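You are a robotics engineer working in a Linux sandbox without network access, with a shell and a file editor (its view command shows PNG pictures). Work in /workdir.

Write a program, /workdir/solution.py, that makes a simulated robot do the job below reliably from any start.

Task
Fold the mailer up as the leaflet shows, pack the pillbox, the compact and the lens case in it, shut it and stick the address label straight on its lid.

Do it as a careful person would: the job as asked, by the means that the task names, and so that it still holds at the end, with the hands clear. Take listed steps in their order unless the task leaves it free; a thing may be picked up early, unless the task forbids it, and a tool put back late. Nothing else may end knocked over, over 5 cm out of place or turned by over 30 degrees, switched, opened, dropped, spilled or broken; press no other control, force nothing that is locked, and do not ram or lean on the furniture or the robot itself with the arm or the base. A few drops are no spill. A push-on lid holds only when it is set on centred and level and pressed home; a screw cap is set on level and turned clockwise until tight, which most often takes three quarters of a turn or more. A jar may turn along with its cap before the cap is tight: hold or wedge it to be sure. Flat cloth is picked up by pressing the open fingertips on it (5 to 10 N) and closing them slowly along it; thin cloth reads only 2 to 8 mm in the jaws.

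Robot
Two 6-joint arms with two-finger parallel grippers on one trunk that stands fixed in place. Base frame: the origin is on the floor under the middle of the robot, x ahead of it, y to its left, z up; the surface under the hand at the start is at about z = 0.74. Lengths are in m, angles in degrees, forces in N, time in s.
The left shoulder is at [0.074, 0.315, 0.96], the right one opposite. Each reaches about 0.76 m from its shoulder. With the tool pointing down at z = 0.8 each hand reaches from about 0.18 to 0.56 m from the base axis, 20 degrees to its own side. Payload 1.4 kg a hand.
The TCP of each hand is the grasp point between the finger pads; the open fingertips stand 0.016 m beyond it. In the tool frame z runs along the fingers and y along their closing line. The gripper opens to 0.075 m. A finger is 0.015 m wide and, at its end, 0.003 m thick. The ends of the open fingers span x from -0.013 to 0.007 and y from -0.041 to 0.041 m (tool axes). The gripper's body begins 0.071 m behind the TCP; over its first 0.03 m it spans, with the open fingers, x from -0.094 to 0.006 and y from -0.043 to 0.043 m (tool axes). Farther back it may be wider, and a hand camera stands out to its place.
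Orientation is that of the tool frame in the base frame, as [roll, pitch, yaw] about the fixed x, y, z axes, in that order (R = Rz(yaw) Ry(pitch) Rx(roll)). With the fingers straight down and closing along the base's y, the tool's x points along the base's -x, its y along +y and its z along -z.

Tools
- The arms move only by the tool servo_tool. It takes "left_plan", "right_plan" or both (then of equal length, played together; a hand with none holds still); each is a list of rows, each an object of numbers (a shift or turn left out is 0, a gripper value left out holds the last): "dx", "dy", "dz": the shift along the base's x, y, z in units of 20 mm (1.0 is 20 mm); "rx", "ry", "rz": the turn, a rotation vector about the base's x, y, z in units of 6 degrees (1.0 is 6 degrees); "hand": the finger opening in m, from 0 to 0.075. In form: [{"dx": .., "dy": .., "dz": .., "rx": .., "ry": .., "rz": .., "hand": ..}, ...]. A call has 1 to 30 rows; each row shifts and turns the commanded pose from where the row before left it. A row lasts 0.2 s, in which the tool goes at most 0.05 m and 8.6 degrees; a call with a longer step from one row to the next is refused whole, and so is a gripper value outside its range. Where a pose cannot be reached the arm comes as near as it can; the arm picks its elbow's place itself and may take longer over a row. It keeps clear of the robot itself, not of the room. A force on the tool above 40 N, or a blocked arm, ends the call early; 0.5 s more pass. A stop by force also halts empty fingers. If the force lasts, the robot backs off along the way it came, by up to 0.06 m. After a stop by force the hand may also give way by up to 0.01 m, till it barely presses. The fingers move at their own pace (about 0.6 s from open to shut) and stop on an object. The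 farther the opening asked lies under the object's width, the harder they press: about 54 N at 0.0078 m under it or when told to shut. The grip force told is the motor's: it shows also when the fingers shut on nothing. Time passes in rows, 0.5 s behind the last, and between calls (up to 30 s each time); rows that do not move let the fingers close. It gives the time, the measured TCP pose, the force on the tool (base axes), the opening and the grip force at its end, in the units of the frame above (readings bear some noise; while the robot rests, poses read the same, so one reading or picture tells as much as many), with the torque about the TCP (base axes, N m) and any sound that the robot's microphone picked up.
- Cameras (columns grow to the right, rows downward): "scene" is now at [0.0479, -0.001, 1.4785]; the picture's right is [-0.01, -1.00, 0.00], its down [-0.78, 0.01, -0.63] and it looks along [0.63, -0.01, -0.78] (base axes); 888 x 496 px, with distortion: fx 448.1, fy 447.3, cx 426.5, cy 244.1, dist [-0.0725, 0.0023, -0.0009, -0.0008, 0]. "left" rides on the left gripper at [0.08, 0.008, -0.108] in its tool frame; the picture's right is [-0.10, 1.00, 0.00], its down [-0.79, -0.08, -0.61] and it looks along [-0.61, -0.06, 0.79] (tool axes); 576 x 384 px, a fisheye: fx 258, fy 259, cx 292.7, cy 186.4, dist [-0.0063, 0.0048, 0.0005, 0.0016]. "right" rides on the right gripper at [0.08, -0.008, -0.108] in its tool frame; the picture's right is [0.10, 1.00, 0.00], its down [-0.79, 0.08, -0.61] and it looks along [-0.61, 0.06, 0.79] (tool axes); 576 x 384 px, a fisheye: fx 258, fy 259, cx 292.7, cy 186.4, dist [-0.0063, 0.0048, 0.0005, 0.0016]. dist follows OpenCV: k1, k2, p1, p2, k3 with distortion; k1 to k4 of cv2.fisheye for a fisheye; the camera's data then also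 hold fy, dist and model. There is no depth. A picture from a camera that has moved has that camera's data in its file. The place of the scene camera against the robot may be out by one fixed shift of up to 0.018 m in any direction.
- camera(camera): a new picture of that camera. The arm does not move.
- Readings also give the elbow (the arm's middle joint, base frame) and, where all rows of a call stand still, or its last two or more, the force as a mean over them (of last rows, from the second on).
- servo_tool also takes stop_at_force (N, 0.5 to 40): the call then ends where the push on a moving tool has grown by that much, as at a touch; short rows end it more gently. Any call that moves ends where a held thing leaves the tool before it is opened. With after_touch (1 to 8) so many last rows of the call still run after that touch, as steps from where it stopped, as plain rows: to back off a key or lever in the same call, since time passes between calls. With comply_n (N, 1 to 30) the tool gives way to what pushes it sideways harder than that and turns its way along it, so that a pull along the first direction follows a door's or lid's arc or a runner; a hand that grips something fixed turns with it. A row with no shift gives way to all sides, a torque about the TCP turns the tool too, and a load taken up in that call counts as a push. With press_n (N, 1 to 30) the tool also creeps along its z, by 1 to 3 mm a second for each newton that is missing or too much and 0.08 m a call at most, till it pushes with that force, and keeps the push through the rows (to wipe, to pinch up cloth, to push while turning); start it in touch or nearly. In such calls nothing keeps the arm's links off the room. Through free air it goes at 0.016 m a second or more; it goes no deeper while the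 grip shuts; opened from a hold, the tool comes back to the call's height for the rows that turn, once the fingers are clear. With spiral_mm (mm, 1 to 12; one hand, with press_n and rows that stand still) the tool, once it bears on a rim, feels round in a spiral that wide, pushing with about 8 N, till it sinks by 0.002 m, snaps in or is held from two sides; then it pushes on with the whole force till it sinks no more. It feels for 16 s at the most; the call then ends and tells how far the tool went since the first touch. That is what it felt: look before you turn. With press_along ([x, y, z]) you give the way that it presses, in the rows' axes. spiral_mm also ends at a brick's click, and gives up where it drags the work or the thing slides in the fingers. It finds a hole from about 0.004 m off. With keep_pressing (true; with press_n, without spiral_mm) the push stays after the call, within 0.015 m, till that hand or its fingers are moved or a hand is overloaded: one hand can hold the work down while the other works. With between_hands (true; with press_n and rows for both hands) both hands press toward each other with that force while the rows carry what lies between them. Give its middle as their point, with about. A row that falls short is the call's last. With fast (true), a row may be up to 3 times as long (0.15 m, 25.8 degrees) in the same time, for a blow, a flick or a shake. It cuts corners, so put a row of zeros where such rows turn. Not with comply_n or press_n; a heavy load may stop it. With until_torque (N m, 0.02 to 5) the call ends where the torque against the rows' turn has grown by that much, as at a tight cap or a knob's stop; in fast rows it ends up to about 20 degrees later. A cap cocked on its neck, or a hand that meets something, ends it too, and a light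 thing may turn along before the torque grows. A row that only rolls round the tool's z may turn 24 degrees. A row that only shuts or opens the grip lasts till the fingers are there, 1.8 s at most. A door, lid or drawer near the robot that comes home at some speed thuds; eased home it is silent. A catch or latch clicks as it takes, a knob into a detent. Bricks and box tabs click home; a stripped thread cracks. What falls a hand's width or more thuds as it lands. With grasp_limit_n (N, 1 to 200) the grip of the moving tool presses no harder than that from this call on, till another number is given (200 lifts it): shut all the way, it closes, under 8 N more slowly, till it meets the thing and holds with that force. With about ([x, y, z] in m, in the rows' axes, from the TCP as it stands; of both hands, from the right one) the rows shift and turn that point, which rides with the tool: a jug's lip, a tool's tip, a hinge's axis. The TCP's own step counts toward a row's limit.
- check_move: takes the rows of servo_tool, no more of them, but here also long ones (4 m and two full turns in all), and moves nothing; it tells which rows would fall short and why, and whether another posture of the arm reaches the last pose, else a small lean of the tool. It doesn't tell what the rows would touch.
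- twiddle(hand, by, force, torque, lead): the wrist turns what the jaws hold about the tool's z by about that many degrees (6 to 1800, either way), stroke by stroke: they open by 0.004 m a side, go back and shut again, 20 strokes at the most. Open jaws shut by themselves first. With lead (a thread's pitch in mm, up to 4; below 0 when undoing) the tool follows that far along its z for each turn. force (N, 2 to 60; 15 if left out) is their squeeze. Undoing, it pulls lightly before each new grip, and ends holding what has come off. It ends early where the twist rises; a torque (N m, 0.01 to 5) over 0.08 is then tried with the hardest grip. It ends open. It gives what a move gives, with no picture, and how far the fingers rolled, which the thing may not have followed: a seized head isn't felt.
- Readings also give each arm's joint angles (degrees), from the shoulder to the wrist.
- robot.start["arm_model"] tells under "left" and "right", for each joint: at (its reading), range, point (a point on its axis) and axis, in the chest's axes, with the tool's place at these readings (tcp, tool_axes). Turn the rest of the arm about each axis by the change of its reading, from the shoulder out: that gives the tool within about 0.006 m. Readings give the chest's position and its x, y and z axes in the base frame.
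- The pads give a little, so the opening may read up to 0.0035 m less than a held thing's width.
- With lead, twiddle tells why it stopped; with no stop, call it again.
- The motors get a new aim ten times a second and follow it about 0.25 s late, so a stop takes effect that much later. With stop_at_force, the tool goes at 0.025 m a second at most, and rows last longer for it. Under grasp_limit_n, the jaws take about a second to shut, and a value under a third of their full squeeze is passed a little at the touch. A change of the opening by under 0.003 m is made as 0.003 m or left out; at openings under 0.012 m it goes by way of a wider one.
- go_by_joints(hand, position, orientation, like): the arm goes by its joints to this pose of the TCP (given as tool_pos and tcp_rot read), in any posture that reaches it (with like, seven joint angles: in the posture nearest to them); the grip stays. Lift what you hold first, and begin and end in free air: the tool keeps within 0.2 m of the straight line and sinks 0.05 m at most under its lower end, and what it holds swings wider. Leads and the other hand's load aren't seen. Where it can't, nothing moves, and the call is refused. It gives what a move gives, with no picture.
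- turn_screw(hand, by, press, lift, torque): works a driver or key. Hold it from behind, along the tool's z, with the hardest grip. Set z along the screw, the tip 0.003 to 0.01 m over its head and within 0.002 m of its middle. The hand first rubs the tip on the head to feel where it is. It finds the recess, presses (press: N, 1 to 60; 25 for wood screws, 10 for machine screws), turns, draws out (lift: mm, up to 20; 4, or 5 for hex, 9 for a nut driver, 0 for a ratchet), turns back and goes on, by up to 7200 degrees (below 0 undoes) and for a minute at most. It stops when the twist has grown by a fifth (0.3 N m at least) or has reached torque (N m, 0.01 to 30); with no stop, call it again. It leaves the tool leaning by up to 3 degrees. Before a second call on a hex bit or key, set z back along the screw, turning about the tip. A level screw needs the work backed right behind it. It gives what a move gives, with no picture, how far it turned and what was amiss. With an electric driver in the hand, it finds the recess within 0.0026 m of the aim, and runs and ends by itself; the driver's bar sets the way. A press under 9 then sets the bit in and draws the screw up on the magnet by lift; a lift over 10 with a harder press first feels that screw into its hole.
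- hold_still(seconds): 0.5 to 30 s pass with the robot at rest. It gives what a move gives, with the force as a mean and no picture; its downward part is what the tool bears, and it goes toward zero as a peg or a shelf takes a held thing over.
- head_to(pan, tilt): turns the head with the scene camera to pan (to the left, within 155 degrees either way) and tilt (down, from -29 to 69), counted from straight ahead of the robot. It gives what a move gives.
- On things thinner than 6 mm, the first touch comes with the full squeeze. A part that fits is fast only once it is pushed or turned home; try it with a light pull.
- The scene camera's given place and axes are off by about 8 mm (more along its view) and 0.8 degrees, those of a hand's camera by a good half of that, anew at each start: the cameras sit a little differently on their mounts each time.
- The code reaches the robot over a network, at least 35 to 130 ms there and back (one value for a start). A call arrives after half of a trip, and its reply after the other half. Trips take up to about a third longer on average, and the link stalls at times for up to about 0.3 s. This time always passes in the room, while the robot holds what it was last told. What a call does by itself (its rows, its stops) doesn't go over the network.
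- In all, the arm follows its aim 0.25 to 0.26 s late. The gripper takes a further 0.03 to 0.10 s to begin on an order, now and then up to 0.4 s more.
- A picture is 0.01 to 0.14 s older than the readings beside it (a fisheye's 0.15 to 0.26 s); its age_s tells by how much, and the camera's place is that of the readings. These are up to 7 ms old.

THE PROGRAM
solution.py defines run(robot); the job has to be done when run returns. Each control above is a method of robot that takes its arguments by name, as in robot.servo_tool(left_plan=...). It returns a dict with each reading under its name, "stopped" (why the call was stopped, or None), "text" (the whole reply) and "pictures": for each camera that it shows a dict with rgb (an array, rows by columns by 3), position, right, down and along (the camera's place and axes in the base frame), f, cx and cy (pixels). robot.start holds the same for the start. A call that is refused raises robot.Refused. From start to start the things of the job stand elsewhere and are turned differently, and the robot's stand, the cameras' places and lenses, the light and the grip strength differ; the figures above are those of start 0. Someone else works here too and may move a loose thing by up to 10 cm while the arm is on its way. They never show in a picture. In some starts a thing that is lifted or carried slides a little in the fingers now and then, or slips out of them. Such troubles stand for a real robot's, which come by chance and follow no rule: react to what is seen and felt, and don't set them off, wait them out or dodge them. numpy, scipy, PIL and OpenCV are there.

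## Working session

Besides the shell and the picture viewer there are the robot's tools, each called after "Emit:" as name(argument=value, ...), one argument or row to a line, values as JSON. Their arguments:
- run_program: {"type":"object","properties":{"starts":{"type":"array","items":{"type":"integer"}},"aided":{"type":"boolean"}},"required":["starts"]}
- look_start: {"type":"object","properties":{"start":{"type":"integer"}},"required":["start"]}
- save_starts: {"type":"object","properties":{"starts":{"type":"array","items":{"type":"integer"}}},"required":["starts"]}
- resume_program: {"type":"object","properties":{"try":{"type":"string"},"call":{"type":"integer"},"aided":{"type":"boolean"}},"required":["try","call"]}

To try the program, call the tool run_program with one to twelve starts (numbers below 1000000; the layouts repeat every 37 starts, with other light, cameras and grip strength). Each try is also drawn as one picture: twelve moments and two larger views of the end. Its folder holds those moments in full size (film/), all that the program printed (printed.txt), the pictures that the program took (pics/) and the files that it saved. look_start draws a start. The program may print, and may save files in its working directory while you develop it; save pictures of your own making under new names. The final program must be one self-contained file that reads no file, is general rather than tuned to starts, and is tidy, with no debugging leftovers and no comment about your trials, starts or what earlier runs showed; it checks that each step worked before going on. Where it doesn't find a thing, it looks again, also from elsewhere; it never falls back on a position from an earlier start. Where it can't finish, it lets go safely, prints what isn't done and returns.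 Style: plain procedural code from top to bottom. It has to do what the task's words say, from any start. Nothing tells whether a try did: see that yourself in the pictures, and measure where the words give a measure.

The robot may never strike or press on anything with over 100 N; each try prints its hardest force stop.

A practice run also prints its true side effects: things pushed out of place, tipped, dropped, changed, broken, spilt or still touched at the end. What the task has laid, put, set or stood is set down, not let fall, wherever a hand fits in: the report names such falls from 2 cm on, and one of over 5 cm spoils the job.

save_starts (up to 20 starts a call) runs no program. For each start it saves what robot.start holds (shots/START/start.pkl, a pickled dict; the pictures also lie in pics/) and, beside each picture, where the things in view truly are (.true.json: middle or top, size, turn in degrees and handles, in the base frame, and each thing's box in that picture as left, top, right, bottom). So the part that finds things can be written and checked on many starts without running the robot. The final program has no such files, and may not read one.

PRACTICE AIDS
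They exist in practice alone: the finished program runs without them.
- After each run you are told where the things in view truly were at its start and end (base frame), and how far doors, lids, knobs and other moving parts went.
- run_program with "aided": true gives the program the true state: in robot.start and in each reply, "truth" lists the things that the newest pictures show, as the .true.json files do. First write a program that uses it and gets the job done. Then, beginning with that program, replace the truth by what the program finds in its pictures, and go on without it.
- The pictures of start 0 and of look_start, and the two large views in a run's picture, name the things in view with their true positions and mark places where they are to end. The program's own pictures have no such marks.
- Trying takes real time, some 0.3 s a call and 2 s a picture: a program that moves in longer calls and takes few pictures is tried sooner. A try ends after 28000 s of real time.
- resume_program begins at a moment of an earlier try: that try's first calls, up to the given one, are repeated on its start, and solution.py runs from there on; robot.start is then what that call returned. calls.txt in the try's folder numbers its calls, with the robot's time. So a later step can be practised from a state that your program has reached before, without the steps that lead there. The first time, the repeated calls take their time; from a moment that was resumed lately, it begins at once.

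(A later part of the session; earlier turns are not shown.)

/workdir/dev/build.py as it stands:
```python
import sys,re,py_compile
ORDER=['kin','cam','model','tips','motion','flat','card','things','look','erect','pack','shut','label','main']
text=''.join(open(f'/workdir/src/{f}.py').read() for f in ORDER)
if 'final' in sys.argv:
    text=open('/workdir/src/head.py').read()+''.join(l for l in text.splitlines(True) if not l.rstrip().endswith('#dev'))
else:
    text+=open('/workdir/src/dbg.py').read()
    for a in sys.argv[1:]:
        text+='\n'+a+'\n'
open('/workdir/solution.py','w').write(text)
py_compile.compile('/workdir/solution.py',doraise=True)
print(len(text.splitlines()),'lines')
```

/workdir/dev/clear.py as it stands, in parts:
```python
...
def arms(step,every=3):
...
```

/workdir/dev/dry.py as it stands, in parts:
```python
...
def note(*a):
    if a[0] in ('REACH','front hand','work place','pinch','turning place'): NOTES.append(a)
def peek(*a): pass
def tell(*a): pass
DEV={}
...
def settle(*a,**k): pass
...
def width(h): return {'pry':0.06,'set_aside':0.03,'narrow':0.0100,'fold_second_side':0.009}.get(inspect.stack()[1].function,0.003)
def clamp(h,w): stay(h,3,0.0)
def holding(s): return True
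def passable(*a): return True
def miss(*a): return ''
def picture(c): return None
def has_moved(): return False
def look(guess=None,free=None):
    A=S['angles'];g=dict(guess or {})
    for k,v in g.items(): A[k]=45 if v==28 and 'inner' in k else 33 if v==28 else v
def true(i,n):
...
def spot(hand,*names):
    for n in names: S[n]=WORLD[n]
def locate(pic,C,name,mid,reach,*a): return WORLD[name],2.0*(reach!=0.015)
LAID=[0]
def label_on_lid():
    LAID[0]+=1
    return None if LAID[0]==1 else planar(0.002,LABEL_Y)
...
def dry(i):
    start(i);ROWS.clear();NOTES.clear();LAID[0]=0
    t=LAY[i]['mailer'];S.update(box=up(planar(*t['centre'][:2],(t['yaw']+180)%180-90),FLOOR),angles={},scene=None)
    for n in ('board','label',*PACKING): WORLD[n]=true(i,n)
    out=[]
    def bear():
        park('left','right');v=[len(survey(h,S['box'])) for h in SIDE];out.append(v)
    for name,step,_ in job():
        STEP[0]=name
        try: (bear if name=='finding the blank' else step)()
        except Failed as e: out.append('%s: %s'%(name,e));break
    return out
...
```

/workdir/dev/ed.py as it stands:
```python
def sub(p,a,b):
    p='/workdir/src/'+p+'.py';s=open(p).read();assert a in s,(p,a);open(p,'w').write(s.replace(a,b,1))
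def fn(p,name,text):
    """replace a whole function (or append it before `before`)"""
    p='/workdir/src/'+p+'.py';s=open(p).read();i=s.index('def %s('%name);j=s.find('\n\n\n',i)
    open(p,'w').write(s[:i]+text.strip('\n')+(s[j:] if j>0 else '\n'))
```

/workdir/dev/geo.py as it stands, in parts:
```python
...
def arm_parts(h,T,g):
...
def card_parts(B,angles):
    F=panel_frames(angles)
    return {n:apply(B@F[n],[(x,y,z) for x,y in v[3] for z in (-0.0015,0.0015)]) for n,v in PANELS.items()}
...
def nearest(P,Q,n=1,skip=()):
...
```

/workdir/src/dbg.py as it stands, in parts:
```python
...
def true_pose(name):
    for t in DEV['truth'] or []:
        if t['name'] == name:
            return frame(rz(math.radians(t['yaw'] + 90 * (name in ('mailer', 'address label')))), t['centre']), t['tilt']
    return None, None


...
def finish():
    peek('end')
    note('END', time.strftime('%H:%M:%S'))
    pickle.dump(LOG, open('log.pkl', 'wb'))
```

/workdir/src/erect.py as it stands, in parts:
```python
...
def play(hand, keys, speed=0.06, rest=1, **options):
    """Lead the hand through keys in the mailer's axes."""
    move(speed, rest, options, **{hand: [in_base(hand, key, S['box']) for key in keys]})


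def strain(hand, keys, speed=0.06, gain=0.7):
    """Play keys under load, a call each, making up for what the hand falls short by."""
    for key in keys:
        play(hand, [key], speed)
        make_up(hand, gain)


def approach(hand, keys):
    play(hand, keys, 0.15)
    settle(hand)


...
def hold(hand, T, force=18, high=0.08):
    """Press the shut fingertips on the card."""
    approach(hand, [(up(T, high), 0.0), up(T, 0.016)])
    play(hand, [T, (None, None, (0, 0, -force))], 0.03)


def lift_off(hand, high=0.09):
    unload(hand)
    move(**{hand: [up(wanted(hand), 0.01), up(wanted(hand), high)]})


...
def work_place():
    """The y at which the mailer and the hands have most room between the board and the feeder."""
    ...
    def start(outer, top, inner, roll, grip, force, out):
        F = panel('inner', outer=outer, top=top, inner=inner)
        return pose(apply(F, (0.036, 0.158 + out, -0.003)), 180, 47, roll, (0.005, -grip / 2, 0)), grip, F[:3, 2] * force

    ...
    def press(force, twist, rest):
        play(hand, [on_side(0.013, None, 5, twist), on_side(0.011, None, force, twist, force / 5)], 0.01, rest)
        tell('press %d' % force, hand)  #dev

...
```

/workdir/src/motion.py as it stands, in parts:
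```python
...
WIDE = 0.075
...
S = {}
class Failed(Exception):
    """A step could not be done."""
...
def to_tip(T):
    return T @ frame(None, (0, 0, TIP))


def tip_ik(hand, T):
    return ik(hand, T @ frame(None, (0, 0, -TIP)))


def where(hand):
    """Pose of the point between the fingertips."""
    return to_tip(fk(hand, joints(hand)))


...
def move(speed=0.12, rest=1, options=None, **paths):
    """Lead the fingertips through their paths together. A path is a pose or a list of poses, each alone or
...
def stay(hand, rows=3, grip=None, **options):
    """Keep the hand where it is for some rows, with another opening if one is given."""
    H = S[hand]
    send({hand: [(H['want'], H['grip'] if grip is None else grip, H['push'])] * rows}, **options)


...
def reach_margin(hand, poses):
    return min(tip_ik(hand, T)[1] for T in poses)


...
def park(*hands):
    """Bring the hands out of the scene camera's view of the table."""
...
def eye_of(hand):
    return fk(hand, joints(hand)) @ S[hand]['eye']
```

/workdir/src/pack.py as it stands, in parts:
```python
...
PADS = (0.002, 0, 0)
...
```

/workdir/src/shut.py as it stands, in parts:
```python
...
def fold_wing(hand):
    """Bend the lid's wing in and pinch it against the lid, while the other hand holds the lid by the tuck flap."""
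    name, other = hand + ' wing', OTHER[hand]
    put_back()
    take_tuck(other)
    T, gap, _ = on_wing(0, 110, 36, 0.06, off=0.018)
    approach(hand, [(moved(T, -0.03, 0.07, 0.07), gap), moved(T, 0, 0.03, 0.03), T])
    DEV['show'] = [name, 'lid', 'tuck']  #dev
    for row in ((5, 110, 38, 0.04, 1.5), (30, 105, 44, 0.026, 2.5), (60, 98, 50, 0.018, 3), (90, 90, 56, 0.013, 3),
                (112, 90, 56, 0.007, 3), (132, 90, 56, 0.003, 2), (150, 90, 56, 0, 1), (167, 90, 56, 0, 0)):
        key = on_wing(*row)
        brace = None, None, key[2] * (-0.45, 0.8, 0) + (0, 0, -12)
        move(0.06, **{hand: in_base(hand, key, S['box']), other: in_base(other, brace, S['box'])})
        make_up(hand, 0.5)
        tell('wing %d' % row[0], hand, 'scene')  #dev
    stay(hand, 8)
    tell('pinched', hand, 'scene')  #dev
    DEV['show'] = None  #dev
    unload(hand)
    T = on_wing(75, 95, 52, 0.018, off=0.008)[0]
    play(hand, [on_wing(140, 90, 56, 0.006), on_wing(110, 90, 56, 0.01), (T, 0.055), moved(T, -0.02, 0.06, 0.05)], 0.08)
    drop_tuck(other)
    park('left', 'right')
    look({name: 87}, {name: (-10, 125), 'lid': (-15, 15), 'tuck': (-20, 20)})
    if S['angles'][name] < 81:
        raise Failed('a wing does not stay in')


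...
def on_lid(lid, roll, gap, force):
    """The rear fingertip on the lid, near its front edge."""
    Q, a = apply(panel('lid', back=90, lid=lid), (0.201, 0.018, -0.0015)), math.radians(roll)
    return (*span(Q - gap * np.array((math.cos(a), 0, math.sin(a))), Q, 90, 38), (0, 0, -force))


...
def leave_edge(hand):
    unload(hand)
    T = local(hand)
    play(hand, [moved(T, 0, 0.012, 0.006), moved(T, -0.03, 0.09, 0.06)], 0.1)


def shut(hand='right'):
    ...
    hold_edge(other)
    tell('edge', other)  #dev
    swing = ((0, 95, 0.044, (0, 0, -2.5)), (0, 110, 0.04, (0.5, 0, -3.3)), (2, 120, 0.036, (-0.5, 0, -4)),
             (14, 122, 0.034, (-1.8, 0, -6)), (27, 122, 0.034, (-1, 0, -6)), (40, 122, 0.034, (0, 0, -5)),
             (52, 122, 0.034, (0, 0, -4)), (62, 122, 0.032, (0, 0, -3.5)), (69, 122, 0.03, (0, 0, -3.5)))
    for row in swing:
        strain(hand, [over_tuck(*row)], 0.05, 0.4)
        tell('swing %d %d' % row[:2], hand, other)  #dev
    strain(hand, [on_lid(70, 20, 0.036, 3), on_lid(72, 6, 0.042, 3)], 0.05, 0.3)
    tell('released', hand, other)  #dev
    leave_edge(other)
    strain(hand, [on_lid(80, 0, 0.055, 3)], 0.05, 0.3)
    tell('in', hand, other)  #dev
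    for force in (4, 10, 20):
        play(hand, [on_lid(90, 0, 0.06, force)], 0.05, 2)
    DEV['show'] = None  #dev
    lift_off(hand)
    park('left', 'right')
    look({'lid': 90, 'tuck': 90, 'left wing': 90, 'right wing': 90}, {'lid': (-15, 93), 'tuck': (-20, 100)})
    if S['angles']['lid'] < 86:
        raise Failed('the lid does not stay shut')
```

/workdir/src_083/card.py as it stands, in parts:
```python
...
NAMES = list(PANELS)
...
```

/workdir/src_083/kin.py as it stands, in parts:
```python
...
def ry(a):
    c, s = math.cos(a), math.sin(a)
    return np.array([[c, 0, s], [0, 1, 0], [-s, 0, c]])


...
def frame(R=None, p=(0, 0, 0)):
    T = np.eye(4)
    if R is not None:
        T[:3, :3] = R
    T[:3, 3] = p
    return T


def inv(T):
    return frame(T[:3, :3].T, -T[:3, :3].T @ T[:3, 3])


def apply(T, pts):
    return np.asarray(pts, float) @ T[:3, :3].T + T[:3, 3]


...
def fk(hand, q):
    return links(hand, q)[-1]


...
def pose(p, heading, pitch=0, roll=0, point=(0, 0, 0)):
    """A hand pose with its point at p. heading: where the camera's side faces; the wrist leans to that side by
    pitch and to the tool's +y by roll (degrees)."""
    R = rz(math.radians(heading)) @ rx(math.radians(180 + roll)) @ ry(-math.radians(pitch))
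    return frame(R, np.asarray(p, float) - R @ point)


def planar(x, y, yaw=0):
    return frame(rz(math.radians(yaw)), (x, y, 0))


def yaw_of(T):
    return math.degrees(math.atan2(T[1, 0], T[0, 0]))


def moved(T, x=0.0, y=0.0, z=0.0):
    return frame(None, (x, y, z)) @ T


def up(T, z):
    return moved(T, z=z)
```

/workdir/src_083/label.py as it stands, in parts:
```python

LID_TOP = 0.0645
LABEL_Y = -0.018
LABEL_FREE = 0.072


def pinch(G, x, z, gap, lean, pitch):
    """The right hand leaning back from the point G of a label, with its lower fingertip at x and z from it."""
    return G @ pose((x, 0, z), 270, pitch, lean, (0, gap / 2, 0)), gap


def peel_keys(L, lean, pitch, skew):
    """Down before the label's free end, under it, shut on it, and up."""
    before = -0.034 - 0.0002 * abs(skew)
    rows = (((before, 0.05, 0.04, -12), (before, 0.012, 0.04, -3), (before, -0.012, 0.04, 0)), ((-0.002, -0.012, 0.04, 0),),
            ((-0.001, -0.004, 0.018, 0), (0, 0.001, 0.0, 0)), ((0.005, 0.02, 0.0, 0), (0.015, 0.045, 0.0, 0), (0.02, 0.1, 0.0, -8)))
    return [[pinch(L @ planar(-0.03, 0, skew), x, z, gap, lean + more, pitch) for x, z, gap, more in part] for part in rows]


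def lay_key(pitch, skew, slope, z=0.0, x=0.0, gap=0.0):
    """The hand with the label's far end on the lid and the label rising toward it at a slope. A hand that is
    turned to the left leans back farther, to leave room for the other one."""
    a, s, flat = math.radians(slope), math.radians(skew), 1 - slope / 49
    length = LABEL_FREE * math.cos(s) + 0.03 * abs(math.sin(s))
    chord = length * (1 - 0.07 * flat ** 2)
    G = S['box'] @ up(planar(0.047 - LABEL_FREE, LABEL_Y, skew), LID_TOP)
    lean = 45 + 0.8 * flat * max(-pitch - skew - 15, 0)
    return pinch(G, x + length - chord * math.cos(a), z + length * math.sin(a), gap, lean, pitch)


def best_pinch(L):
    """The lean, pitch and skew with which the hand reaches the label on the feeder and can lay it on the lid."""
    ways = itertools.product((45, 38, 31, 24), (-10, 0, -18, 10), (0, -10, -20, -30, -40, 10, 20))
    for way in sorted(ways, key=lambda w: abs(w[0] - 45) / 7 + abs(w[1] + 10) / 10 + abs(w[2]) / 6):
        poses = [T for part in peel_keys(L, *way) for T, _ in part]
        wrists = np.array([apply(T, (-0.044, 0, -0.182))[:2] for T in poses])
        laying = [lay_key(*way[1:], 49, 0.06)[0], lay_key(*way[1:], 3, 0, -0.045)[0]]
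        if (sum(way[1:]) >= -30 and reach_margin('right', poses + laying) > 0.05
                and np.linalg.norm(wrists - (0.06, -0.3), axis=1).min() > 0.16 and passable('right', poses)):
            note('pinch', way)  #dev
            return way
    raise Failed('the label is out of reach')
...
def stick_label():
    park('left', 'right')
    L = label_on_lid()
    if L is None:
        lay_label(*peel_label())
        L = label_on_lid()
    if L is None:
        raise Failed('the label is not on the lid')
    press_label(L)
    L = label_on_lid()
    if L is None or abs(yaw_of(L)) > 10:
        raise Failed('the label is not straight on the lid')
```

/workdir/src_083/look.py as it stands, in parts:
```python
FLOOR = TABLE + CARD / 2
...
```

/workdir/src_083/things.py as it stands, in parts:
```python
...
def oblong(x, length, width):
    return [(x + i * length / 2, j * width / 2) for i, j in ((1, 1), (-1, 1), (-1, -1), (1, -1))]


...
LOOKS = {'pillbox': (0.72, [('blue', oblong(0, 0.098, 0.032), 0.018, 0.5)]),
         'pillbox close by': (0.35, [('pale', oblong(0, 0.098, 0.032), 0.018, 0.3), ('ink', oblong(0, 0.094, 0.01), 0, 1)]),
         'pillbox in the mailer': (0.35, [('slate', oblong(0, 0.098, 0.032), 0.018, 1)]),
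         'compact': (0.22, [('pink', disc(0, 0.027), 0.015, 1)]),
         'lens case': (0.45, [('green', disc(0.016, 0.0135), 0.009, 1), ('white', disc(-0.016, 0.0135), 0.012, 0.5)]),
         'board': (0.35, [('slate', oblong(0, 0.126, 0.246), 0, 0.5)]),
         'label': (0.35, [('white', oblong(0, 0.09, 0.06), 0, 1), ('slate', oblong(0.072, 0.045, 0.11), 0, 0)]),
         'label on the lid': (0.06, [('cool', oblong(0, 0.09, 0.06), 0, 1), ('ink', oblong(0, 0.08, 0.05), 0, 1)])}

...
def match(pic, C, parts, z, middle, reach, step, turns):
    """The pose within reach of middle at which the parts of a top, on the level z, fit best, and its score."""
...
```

```bash
cd /workdir && cat > /tmp/q3.py <<'E'
exec(open('/workdir/dev/dry.py').read().split("if __name__")[0])
start(0)
for i in (5,9,17,19,21,22,23,24,25,28):
    L=true(i,'label');out=[]
    for lean,pitch,skew in itertools.product((66,59,52,45,38,31),(40,30,20,10,0,-10,-18,-26,-34),(0,-10,-20,-30,-40,-50,-60,-70)):
        poses=[T for part in peel_keys(L,lean,pitch,skew) for T,_ in part]
        w=np.array([apply(T,(-0.044,0,-0.182))[:2] for T in poses])
        if np.linalg.norm(w-(0.06,-0.3),axis=1).min()>0.16 and reach_margin('right',poses)>0.05:
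            out.append((round(math.degrees(math.asin(math.sin(math.radians(-skew))*math.cos(math.radians(lean))))),pitch+skew,lean,pitch,skew))
    print(i,L[:2,3]*1000,'%.0f'%yaw_of(L),[min([o for o in out if o[1]>=lim],default=None) for lim in (-20,-30,-40,-50)])
L=true(24,'label')
for way in ((45,-10,0),(45,-34,0)):
  for part in peel_keys(L,*way):
    for T,_ in part: print(way,np.degrees(tip_ik('right',T)[0]),'%.2f'%tip_ik('right',T)[1])
E
python3 /tmp/q3.py
```

```text
5 [ 376. -458.] 8 [(7, -20, 45, -10, -10), (0, -26, 31, -26, 0), (0, -34, 31, -34, 0), (0, -34, 31, -34, 0)]
9 [ 395. -475.] 8 [(6, -20, 52, -10, -10), (0, -26, 31, -26, 0), (0, -34, 31, -34, 0), (0, -34, 31, -34, 0)]
17 [ 494. -390.] 23 [(0, -18, 66, -18, 0), (0, -26, 45, -26, 0), (0, -34, 31, -34, 0), (0, -34, 31, -34, 0)]
19 [ 367. -476.] 22 [(32, -20, 52, 40, -60), (23, -30, 52, 10, -40), (21, -40, 45, -10, -30), (16, -46, 38, -26, -20)]
21 [ 342. -439.] 7 [(9, -20, 31, -10, -10), (9, -28, 31, -18, -10), (9, -36, 31, -26, -10), (8, -44, 38, -34, -10)]
22 [ 343. -358.] -10 [(0, -18, 31, -18, 0), (0, -26, 31, -26, 0), (0, -34, 31, -34, 0), (0, -34, 31, -34, 0)]
23 [ 348. -372.] 14 [(25, 0, 31, 30, -30), (25, 0, 31, 30, -30), (9, -36, 31, -26, -10), (8, -44, 38, -34, -10)]
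24 [ 337. -492.] 17 [(32, -20, 52, 40, -60), (27, -30, 45, 10, -40), (23, -40, 38, -10, -30), (17, -46, 31, -26, -20)]
25 [ 413. -452.] 9 [(0, -18, 31, -18, 0), (0, -26, 31, -26, 0), (0, -34, 31, -34, 0), (0, -34, 31, -34, 0)]
28 [ 357. -364.] 29 [(25, -20, 31, 10, -30), (25, -20, 31, 10, -30), (25, -40, 31, -10, -30), (25, -48, 31, -18, -30)]
(45, -10, 0) [ -53.3  -14.2  148.3   23.2  -26.5 -151.9] -0.59
(45, -10, 0) [ -59.8   -5.3  156.9    4.8  -37.  -154.9] -0.64
(45, -10, 0) [ -61.9    3.3  159.9   -6.8  -40.5 -155.9] -0.66
(45, -10, 0) [ -52.9    4.8  159.8  -14.6  -36.5 -145.7] -0.48
(45, -10, 0) [ -54.7    4.3  160.   -13.1  -37.4 -147.7] -0.52
(45, -10, 0) [ -56.2    4.5  160.1  -12.4  -38.1 -149.3] -0.55
(45, -10, 0) [ -54.8   -1.4  158.6   -5.9  -37.4 -147.8] -0.52
(45, -10, 0) [ -52.1   -7.6  155.7    1.4  -36.1 -144.9] -0.47
(45, -10, 0) [ -46.3  -16.8  142.7   25.9  -26.8 -143.1] -0.44
(45, -34, 0) [ -36.7  -23.1  169.   -11.9   -1.9 -132.6] -0.25
(45, -34, 0) [ -42.3    0.4  177.9  -49.4  -11.  -130.6] -0.22
(45, -34, 0) [ -44.2   25.   179.4  -77.2  -14.1 -129.7] -0.20
(45, -34, 0) [ -34.2   24.   175.5  -73.4   -6.1 -123.7] -0.10
(45, -34, 0) [ -36.1   24.   176.4  -74.2   -7.7 -124.8] -0.12
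(45, -34, 0) [ -37.7   25.2  177.1  -75.9   -8.9 -125.8] -0.14
(45, -34, 0) [ -36.2   11.1  176.5  -61.4   -7.7 -124.9] -0.12
(45, -34, 0) [ -33.4   -4.1  173.8  -43.6   -5.5 -123.2] -0.09
(45, -34, 0) [ -28.8  -25.5  161.1   -4.1    1.8 -125. ] -0.12
```

```bash
cd /workdir && cat > /tmp/q3.py <<'E'
exec(open('/workdir/dev/dry.py').read().split("if __name__")[0])
start(0)
YS=[20,-70,5,20,-70,-50,70,0,55,-40,-25,0,-20,65,15,0,-40,0,0,-70,-65,0,-20,0,-70,-70,55,15,25,30,0,45,-45,60,0,5,0]
def pinch(G, x, z, gap, lean, pitch):
    return G @ pose((x, 0, z), 90, pitch, -lean, (0, -gap / 2, 0)), gap
P=(50,40,30,20,10,0,-10,-20,-30,-40)
print(P)
for i in (5,9,17,19,21,22,23,24,25,28,0,1,2,35):
    L=true(i,'label');out=[]
    for lean in (52,45,38,31):
        row=[]
        for pitch in P:
            poses=[T for part in peel_keys(L,lean,pitch,0) for T,_ in part]
            w=np.array([apply(T,(-0.044,0,-0.182))[:2] for T in poses])
            ok=reach_margin('right',poses)>0.05;ok2=np.linalg.norm(w-(0.06,-0.3),axis=1).min()>0.16
            row.append('#' if ok and ok2 else 'w' if ok else '.')
        out.append(''.join(row))
    print(i,L[:2,3]*1000,'%.0f'%yaw_of(L),YS[i],out)
for y in (-0.15,-0.11,-0.07,-0.035,0,0.035):
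    out=[]
    for lean in (52,45,38,31):
        out.append(''.join('#' if reach_margin('right',[pinch(up(planar(0.42,y-0.018),0.805),x,z,0,lean,p)[0] for x,z in ((0,0.11),(0,0.05),(-0.025,0.003),(-0.07,0.003))])>0.05 else '.' for p in P))
    print('lay',y,out)
E
python3 /tmp/q3.py
```

```text
(50, 40, 30, 20, 10, 0, -10, -20, -30, -40)
5 [ 376. -458.] 8 -50 ['...#######', '..########', '.########.', '#########.']
9 [ 395. -475.] 8 -40 ['.########.', '#########.', '#########.', '#########.']
17 [ 494. -390.] 23 0 ['#########.', '#########.', '########..', '########..']
19 [ 367. -476.] 22 -70 ['.#######..', '.#######..', '########..', '########..']
21 [ 342. -439.] 7 0 ['....######', '...#######', '...#######', '..########']
22 [ 343. -358.] -10 -20 ['.......w##', '.......###', '..w...w###', '..wwww####']
23 [ 348. -372.] 14 0 ['....######', '....######', '...w######', '..w#######']
24 [ 337. -492.] 17 -70 ['.#######..', '.#######..', '.#######..', '.#######..']
25 [ 413. -452.] 9 -70 ['.#########', '#########.', '#########.', '#########.']
28 [ 357. -364.] 29 25 ['...######.', '...######.', '..#######.', '..#######.']
0 [ 436. -342.] 8 20 ['##.#######', '##########', '##########', '##########']
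1 [ 466. -494.] -2 -70 ['##########', '##########', '#########.', '#########.']
2 [ 476. -362.] 15 5 ['##########', '##########', '##########', '#########.']
35 [ 450. -366.] 14 5 ['##########', '##########', '##########', '##########']
lay -0.15 ['........##', '.....#####', '.....#####', '.....#####']
lay -0.11 ['......####', '......####', '......####', '......####']
lay -0.07 ['.......###', '.......###', '.......###', '.......###']
lay -0.035 ['.......###', '........##', '........##', '........##']
lay 0 ['........##', '.........#', '.........#', '..........']
lay 0.035 ['.........#', '..........', '..........', '..........']
```

```bash
cd /workdir && python3 - <<'E'
exec(open('/workdir/dev/ed.py').read())
s=open('/workdir/src/label.py').read()
i=s.index('def label_on_lid')
new='''

LID_TOP = 0.0645
LABEL_Y = -0.018
NEAR_RIGHT_HAND = up(planar(0.42, -0.1), FLOOR)
SHOWING = pose((0.43, -0.12, 0.925), 250, 0, -12)


def pinch(heading, pitch, lean, x=0.0, z=0.0, gap=0.0):
    """In the label's axes: the hand leaning back from its free end, with the foremost corner of the lower fingertip
    at x and z from where it pinches."""
    s, corner = 1 if heading > 180 else -1, -0.013 if pitch < 0 else 0.007
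    return pose((x - 0.028, -s * (corner + 0.003), z), heading, pitch, s * lean, (corner, s * gap / 2, 0))


def peel_keys(L, heading, pitch, lean):
    """Down before the label's free end, under it, shut on it, and up."""
    rows = (((-12, -0.034, 0.05, 0.04), (-3, -0.034, 0.012, 0.04), (0, -0.034, -0.013, 0.04)), ((0, -0.002, -0.013, 0.04),),
            ((0, -0.001, -0.005, 0.018), (0, 0, 0, 0.0)), ((0, 0.005, 0.02, 0.0), (0, 0.015, 0.045, 0.0), (-8, 0.02, 0.1, 0.0)))
    return [[(L @ pinch(heading, pitch, lean + more, x, z, gap), gap) for more, x, z, gap in part] for part in rows]


def lay_key(B, held, slope, z=0.0, x=0.0, gap=0.0):
    """The hand, which has the pose held on the label, with the label's far end on the lid and the rest of it rising
    at a slope."""
    edge = apply(held, [(-0.013, 0, 0), (0.007, 0, 0)])[:, 0].max()
    a, length = math.radians(slope), 0.045 - edge
    chord = length * (1 - 0.07 * (1 - slope / 49) ** 2)
    tilt = frame(ry(math.pi / 4), (0.045 + x - chord * math.cos(a), LABEL_Y, LID_TOP + z + length * math.sin(a)))
    return B @ tilt @ frame(None, (-edge, 0, gap / 2)) @ held, gap


def best_pinch(L):
    """The heading, pitch and lean with which the right hand reaches the label on the feeder, and where the mailer
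    has to stand for the hand to lay the label on."""
    ways = [(270, pitch) for pitch in (-10, 0, -18, 10)] + [(90, -22), (90, -30)]
    choices = itertools.product(enumerate(ways), enumerate((45, 38, 31)), enumerate((S['box'], NEAR_RIGHT_HAND)))
    for (_, way), (_, lean), (_, B) in sorted(choices, key=lambda c: c[0][0] + 1.5 * c[1][0] + 2.2 * c[2][0]):
        poses = [T for part in peel_keys(L, *way, lean) for T, _ in part]
        wrists = np.array([apply(T, (-0.044, 0, -0.182))[:2] for T in poses])
        laying = [lay_key(B, pinch(*way, 90), *row)[0] for row in ((49, 0.06), (3, 0, -0.045))]
        if (reach_margin('right', poses) > 0.05 and reach_margin('right', laying) > 0.09
                and np.linalg.norm(wrists - (0.06, -0.3), axis=1).min() > 0.16 and passable('right', poses)):
            note('pinch', way, lean, B is NEAR_RIGHT_HAND)  #dev
            return (*way, lean), B
    raise Failed('the label is out of reach')


def shove(B):
    """Push the shut mailer to the right with both fingertips of the left hand."""
    T = pose((0, 0.102, 0.022), 90, 32)
    approach('left', [(moved(T, 0, 0.04, 0.1), 0.07), moved(T, 0, 0.015)])
    play('left', [T])
    S['box'] = B
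    play('left', [T, moved(T, 0, 0.02)], 0.08)
    play('left', [moved(T, 0, 0.06, 0.1)], 0.15)
    park('left')
    look()


def peel_label():
    """Peel the label off the feeder with the right hand. Gives the hand's pose on the label."""
    spot('right', 'label')
    L = S['label']
    views = [moved(pose(L[:3, 3], heading, pitch), -0.02, 0, 0.075) for pitch in (20, 32, 42, 5) for heading in (200, 180)]
    view = max(views, key=lambda T: min(reach_margin('right', [T, up(T, 0.04)]), 0.1))
    move(0.18, right=[(up(view, 0.04), WIDE), view])
    settle('right', within=0.002, tries=2)
    way, B = best_pinch(L)
    if B is NEAR_RIGHT_HAND:
        shove(B)
    seen, sure = locate(picture('right'), eye_of('right'), 'label', L[:2, 3], 0.03)
    note('hover label %.2f' % sure, (seen - L)[:3, 3] * 1000, '%.1f' % yaw_of(inv(L) @ seen), miss(seen, 'address label'))  #dev
    if sure < 1 or np.linalg.norm(seen[:2, 3] - L[:2, 3]) > 0.025:
        raise Failed('the feeder was moved')
    down, under, close, off = peel_keys(seen, *way)
    move(right=down)
    settle('right')
    move(0.03, right=under)
    settle('right', tries=2)
    peek('under', 'right')  #dev
    move(0.02, 3, dict(grasp_limit_n=200), right=close)
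    squeeze('right')
    move(0.03, right=off)
    left_over = locate(picture('right'), eye_of('right'), 'label', seen[:2, 3], 0.015)[1]
    note('peeled', width('right'), '%.2f' % left_over)  #dev
    if left_over > 1.2:
        raise Failed('the label was missed')
    return pinch(*way[:2], 90)


def label_in_hand(held):
    """Show the label to the scene camera. Gives the hand's pose on it as it is seen."""
    by_way_of = pose((0.4, -0.24, 0.93), 190, 10)
    move(0.15, right=[by_way_of, SHOWING])
    settle('right', tries=2)
    F = where('right') @ inv(held)
    least, parts = LOOKS['label in the hand']
    L, score = match(picture('scene'), inv(F) @ S['scene'], parts, 0, np.zeros(2), 0.016, 0.001, np.arange(-20, 20.1, 0.5))
    note('in hand %.2f' % (score / least), L[:2, 3] * 1000, '%.1f' % yaw_of(L))  #dev
    if score > least:
        held = inv(L) @ held
    move(0.15, right=[by_way_of] * (held[1, 0] > 0) + [lay_key(S['box'], held, 49, 0.06)])
    return held


def lay_label(held):
    """Touch the hanging label's far end to the lid, lay the rest down toward the robot, and slip the fingers off it."""
    at = partial(lay_key, S['box'], held)
    move(right=at(49, 0.02))
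    settle('right')
    peek('over')  #dev
    if DEV.get('air'): raise SystemExit(finish())  #dev
    move(0.03, 2, right=[at(slope) for slope in (47, 38, 28, 18, 8, 3)])
    way_in = [pose((0.03, 0.22, 0.14), 110, 35), pose((0.045, 0.11, 0.11), 75, 50)]
    play('left', [(way_in[0], 0.0), way_in[1]], 0.15)
    hold('left', pose((0.033, LABEL_Y + 0.006, LID_TOP + 0.001), 70, 52, 0, PADS), 8, 0.03)
    peek('pressed')  #dev
    move(0.03, 2, right=[at(3, gap=0.012)])
    move(0.03, right=[at(3, 0.001, -0.02, 0.012), at(3, 0.001, -0.045, 0.012)])
    lift_off('left', 0.03)
    play('left', way_in[::-1], 0.15)
    park('left')
    move(right=[at(3, 0.06, -0.05, 0.012)])
    park('right')


'''
s=new+s[i:]
s=s.replace("        lay_label(*peel_label())\n","        held = peel_label()\n        has_moved()\n        lay_label(label_in_hand(held))\n")
open('/workdir/src/label.py','w').write(s)
sub('things',"         'label on the lid'","         'label in the hand': (0.3, [('pale', oblong(0, 0.09, 0.06), 0, 1)]),\n         'label on the lid'")
fn('motion','clamp','''
def squeeze(hand):
    """Shut the jaws hard, and wait until they press."""
    for _ in range(5):
        if S['reply'][hand + '_grip_force'] < 25 or S[hand]['grip'] > 0:
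            stay(hand, 3, 0.0, grasp_limit_n=200)


def clamp(hand, what):
    """Shut the jaws, and see that they hold a layer of card."""
    squeeze(hand)
    note('clamped', what, width(hand), S['reply'][hand + '_grip_force'])  #dev
    if not 0.0008 < width(hand) < 0.006:
        raise Failed(what + ' was missed')
''')
sub('shut',"(150, 90, 56, 0, 1), (167, 90, 56, 0, 0))","(148, 90, 56, 0, 1), (161, 90, 56, 0, 0))")
sub('shut',"""    strain(hand, [on_lid(70, 20, 0.036, 3), on_lid(72, 6, 0.042, 3)], 0.05, 0.3)
    tell('released', hand, other)  #dev
    leave_edge(other)
    strain(hand, [on_lid(80, 0, 0.055, 3)], 0.05, 0.3)
    tell('in', hand, other)  #dev
    for force in (4, 10, 20):
        play(hand, [on_lid(90, 0, 0.06, force)], 0.05, 2)
""","""    for row in ((72, 20, 0.036, 4), (75, 6, 0.042, 5), (81, 0, 0.055, 7), (88, 0, 0.06, 10)):
        strain(hand, [on_lid(*row)], 0.05, 0.3)
        tell('in %d' % row[0], hand, other)  #dev
    leave_edge(other)
    play(hand, [on_lid(90, 0, 0.06, 20)], 0.05, 4)
""")
sub('shut',"(0.201, 0.018, -0.0015)","(0.197, 0.018, -0.0015)")
s=open('/workdir/dev/dry.py').read()
s=s.replace("def clamp(h,w): stay(h,3,0.0)\n","def clamp(h,w): stay(h,3,0.0)\ndef squeeze(h): stay(h,3,0.0)\ndef match(*a): return np.eye(4),1\n")
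s=s.replace("angles={},scene=None","angles={},scene=np.eye(4)")
open('/workdir/dev/dry.py','w').write(s)
E
python3 dev/dry.py 2>&1 | sed -e 's/\[\[.*array([^)]*),), //' | cut -c1-200
```

```text
Traceback (most recent call last):
  File "/workdir/dev/dry.py", line 80, in <module>
    out=dry(i);print(i,'yaw %.0f'%((LAY[i]['mailer']['yaw']+180)%180-90),out,[n[1:] for n in NOTES],{k[:14]:round(float(v),2) for k,v in margins().items() if v<0.03},len(ROWS)//5,'s')
  File "/workdir/dev/dry.py", line 68, in dry
    try: (bear if name=='finding the blank' else step)()
         ~~~~~~~~~~~~~~~~~~~~~~~~~~~~~~~~~~~~~~~~~~~~~^^
  File "/workdir/src/label.py", line 156, in stick_label
    lay_label(label_in_hand(held))
              ~~~~~~~~~~~~~^^^^^^
  File "/workdir/src/label.py", line 103, in label_in_hand
    move(0.15, right=[by_way_of] * (held[1, 0] > 0) + [lay_key(S['box'], held, 49, 0.06)])
                     ~~~~~~~~~~~~^~~~~~~~~~~~~~~~~~
TypeError: can't multiply sequence by non-int of type 'numpy.bool'
```

```bash
cd /workdir && python3 - <<'E'
exec(open('/workdir/dev/ed.py').read())
sub('label',"[by_way_of] * (held[1, 0] > 0) + [lay_key(S['box'], held, 49, 0.06)]","[by_way_of, lay_key(S['box'], held, 49, 0.06)]")
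E
python3 dev/dry.py 2>&1 | sed -e 's/\[\[.*array([^)]*),), //' | cut -c1-200
```

```text
0 yaw 1 ((270, -10), 45, False)] {} 633 s
1 yaw 55 ((270, -10), 45, False)] {} 639 s
2 yaw -52 ((270, -10), 45, False)] {} 643 s
3 yaw -7 ((270, -10), 45, False)] {} 634 s
4 yaw 27 ((270, -10), 45, False)] {} 641 s
5 yaw 24 ((90, -30), 45, False)] {} 637 s
6 yaw -6 ((270, -10), 45, False)] {} 634 s
7 yaw -27 ((270, -10), 45, False)] {} 633 s
8 yaw -14 ((270, -10), 45, False)] {} 639 s
9 yaw -6 ((90, -30), 45, False)] {} 635 s
10 yaw -59 ((270, -10), 45, False)] {} 637 s
11 yaw -16 ((270, -10), 45, False)] {} 647 s
12 yaw 60 ((270, -10), 45, False)] {} 637 s
13 yaw 3 ((270, -10), 45, False)] {} 636 s
14 yaw 16 ((270, -10), 45, False)] {} 632 s
15 yaw -11 ((270, -10), 45, False)] {} 632 s
16 yaw 32 ((270, -10), 45, False)] {} 635 s
17 yaw -4 ((90, -22), 45, True)] {} 659 s
18 yaw 14 ((270, -10), 45, False)] {} 635 s
19 yaw -16 ((90, -22), 45, False)] {} 636 s
20 yaw -23 ((270, -10), 45, False)] {} 634 s
21 yaw -15 ((90, -22), 45, True)] {} 643 s
22 yaw 4 ((270, -10), 31, False)] {} 632 s
23 yaw 14 ((90, -22), 45, True)] {} 642 s
24 yaw 19 ((90, -22), 45, False)] {} 635 s
25 yaw 15 ((270, -18), 45, False)] {} 636 s
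26 yaw -36 ((270, -10), 45, False)] {} 636 s
27 yaw 14 ((270, -10), 45, False)] {} 647 s
28 yaw -41 ((90, -22), 45, True)] {} 645 s
29 yaw 1 ((270, -10), 45, False)] {} 635 s
30 yaw -13 ((270, -10), 45, False)] {} 637 s
31 yaw -7 ((270, -10), 45, False)] {} 633 s
32 yaw 27 ((270, -10), 45, False)] {} 648 s
33 yaw 17 ((270, -10), 45, False)] {} 645 s
34 yaw -2 ((270, -10), 45, False)] {} 633 s
35 yaw -64 ((270, -10), 45, False)] {} 638 s
36 yaw 55 ((270, -10), 45, False)] {} 650 s
```

```bash
cd /workdir && sed -n '/def boxv/,/def draw/p' dev/geo.py | head -60; cat > /tmp/q4.py <<'E'
exec(open('/workdir/dev/clear.py').read())
for i in (0,5,17,19,22,25,28):
    dry(i);step='sticking the label on'
    best={}
    for k,(name,hands,moving,B,A) in enumerate(ROWS):
        if name!=step or k%3: continue
        for h in moving:
            P=arm_parts(h,to_tip(fk(h,hands[h][0])),hands[h][1])[0]
            P={n:v for n,v in P.items() if not (n[0]=='f' and n[-1] in '0')}
            A2=dict.fromkeys(NAMES,90)
            C={n:v for n,v in card_parts(B,A2).items() if n in('lid','front','left outer','right outer')}
            a=nearest(P,C)[0]
            if a[0]<best.get(h,(999,))[0]: best[h]=(*a,(inv(B)@to_tip(fk(h,hands[h][0])))[:3,3]*1000)
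    print(i,arms(step),best)
E
python3 /tmp/q4.py
```

```text
def boxv(lo,hi): return np.array([[x,y,z] for x in (lo[0],hi[0]) for y in (lo[1],hi[1]) for z in (lo[2],hi[2])],float)
def cyl(a,b,r,n=10):
    a,b=np.array(a,float),np.array(b,float);d=unit(b-a);u=unit(np.cross(d,(0.3,0.5,0.81)));v=np.cross(d,u)
    c=np.array([u*math.cos(t)+v*math.sin(t) for t in np.arange(n)*2*np.pi/n])*r
    return np.r_[a+c,b+c]
PROFILE=[(-0.003,0),(-0.013,-0.016),(-0.03,-0.036),(-0.052,-0.056),(-0.09,-0.076),(-0.094,-0.087)]
def hand_parts(g):
    P={}
    for s in (1,-1):
        for k,(a,b) in enumerate(zip(PROFILE,PROFILE[1:])):
            P['f%s%d'%('+' if s>0 else '-',k)]=np.array([(x,s*(g/2+t),z) for xm,z in (a,b) for x in (xm,0.007) for t in (0,min(0.003-0.32*z,0.027))])
    P['rail']=boxv((-0.094,-0.048,-0.116),(0.006,0.048,-0.087))
    P['motor']=cyl((-0.044,0,-0.116),(-0.044,0,-0.16),0.03)
    P['cam']=boxv((0.066,-0.02,-0.142),(0.098,0.02,-0.112))
    P['bar']=cyl((-0.02,0,-0.135),(0.075,0,-0.135),0.008,6)
    return P
def arm_parts(h,T,g):
    q,m=tip_ik(h,T);L=links(h,q)
    P={k:apply(T,v) for k,v in hand_parts(g).items()}
    P['j5']=apply(L[4],cyl((-0.04,0,0),(0.033,0,0),0.031))
    P['m5']=apply(L[3],boxv((-0.092,-0.03,0.035),(-0.035,0.03,0.104)))
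    P['l4']=apply(L[3],np.r_[boxv((-0.03,-0.03,-0.02),(0.02,0.03,0.025)),boxv((-0.07,-0.03,0.035),(-0.035,0.03,0.04))])
    P['j4']=apply(L[3],cyl((0,-0.04,0),(0,0.04,0),0.035))
    P['fore']=apply(L[2],cyl((-0.06,0,0.02),(-0.06,0,0.245),0.036))
    P['upper']=apply(L[1],cyl((0,0,0),(0,0,0.264),0.045))
    return P,q,m
def card_parts(B,angles):
    F=panel_frames(angles)
    return {n:apply(B@F[n],[(x,y,z) for x,y in v[3] for z in (-0.0015,0.0015)]) for n,v in PANELS.items()}
def gjk(A,Bv):
    """distance between two convex hulls (0 if they overlap), Frank-Wolfe with exact line search"""
    v=A.mean(0)-Bv.mean(0);lo=0
    for _ in range(60):
        w=A[np.argmin(A@v)]-Bv[np.argmax(Bv@v)];n=np.linalg.norm(v)
        if n<1e-4: return 0.0
        lo=max(lo,w@v/n)
        if n-lo<4e-4: break
        d=w-v;v=v+d*min(1,-(v@d)/(d@d))
    return (lo+np.linalg.norm(v))/2 if lo>0 else 0.0
def nearest(P,Q,n=1,skip=()):
    out=[]
    sp={k:(v.mean(0),np.linalg.norm(v-v.mean(0),axis=1).max()) for k,v in P.items()}
    sq={k:(v.mean(0),np.linalg.norm(v-v.mean(0),axis=1).max()) for k,v in Q.items()}
    c=sorted((np.linalg.norm(sp[a][0]-sq[b][0])-sp[a][1]-sq[b][1],a,b) for a in P for b in Q if a not in skip and b not in skip)
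    for lo,a,b in c:
        if len(out)>=n and lo>out[n-1][0]/1000: break
        out.append((round(float(gjk(P[a],Q[b]))*1000,1),a,b));out.sort()
    return out[:n]
def draw(groups,eye,at,size=(480,360),f=900,tag=''):
0 (40.9, 'rail', 'rail', ('right',), array([-20.8,  20.8,  74.2])) {'left': (8.1, 'f-1', 'lid', array([ 32.6, -13.2,  67.1])), 'right': (10.2, 'f+1', 'lid', array([-35.8, -20.8,  74.9]))}
5 (44.9, 'f-0', 'f+0', ('right',), array([-23.8,  16.7,  77.2])) {'right': (8.8, 'f-1', 'lid', array([-28. , -16.7,  72.9])), 'left': (8.1, 'f-1', 'lid', array([ 32.6, -13.2,  67.1]))}
17 (43.9, 'f-0', 'f+0', ('right',), array([-22.6,  15.9,  76. ])) {'left': (7.3, 'f+1', 'left outer', array([ -0., 102.,  22.])), 'right': (9.4, 'f-1', 'lid', array([-26.8, -15.9,  71.8]))}
19 (43.9, 'f-0', 'f+0', ('right',), array([-22.6,  15.9,  76. ])) {'left': (8.1, 'f-1', 'lid', array([ 32.6, -13.2,  67.1])), 'right': (9.4, 'f-1', 'lid', array([-26.8, -15.9,  71.8]))}
22 (40.9, 'rail', 'rail', ('right',), array([-20.8,  20.8,  74.2])) {'left': (8.1, 'f-1', 'lid', array([ 32.6, -13.2,  67.1])), 'right': (10.2, 'f+1', 'lid', array([-25.8, -20.8,  74.4]))}
25 (38.4, 'rail', 'f-3', ('right',), array([-22. ,  20.4,  75.4])) {'right': (9.0, 'f+1', 'lid', array([-32. , -20.4,  75.9])), 'left': (8.1, 'f-1', 'lid', array([ 32.6, -13.2,  67.1]))}
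28 (43.9, 'f-0', 'f+0', ('right',), array([-22.6,  15.9,  76. ])) {'left': (8.1, 'f-1', 'lid', array([ 32.6, -13.2,  67.1])), 'right': (9.4, 'f-1', 'lid', array([-26.8, -15.9,  71.8]))}
```

```bash
cd /workdir && cat > dev/air.py <<'E'
DEV['air'] = True
def shove(B): S['box'] = B
def air_test():
    S['box'] = up(planar(0.42, work_place()), FLOOR)
    held = label_in_hand(peel_label())
    move(right=lay_key(S['box'], held, 49, 0.02))
    settle('right')
    for c in ('scene', 'right'):
        peek('over', c)
        L, tilt = true_pose('address label')
        if L is not None:
            D = inv(S['box']) @ moved(L, *DEV['shift'])
            note('RESULT', D[:3, 3] * 1000, 'yaw %.0f' % ((yaw_of(D) + 90) % 180 - 90), tilt)
_job = job
def job(): return _job()[:2] + [('air', air_test, None)]
E
python3 dev/build.py "$(cat dev/air.py)"
```

```text
2183 lines
```

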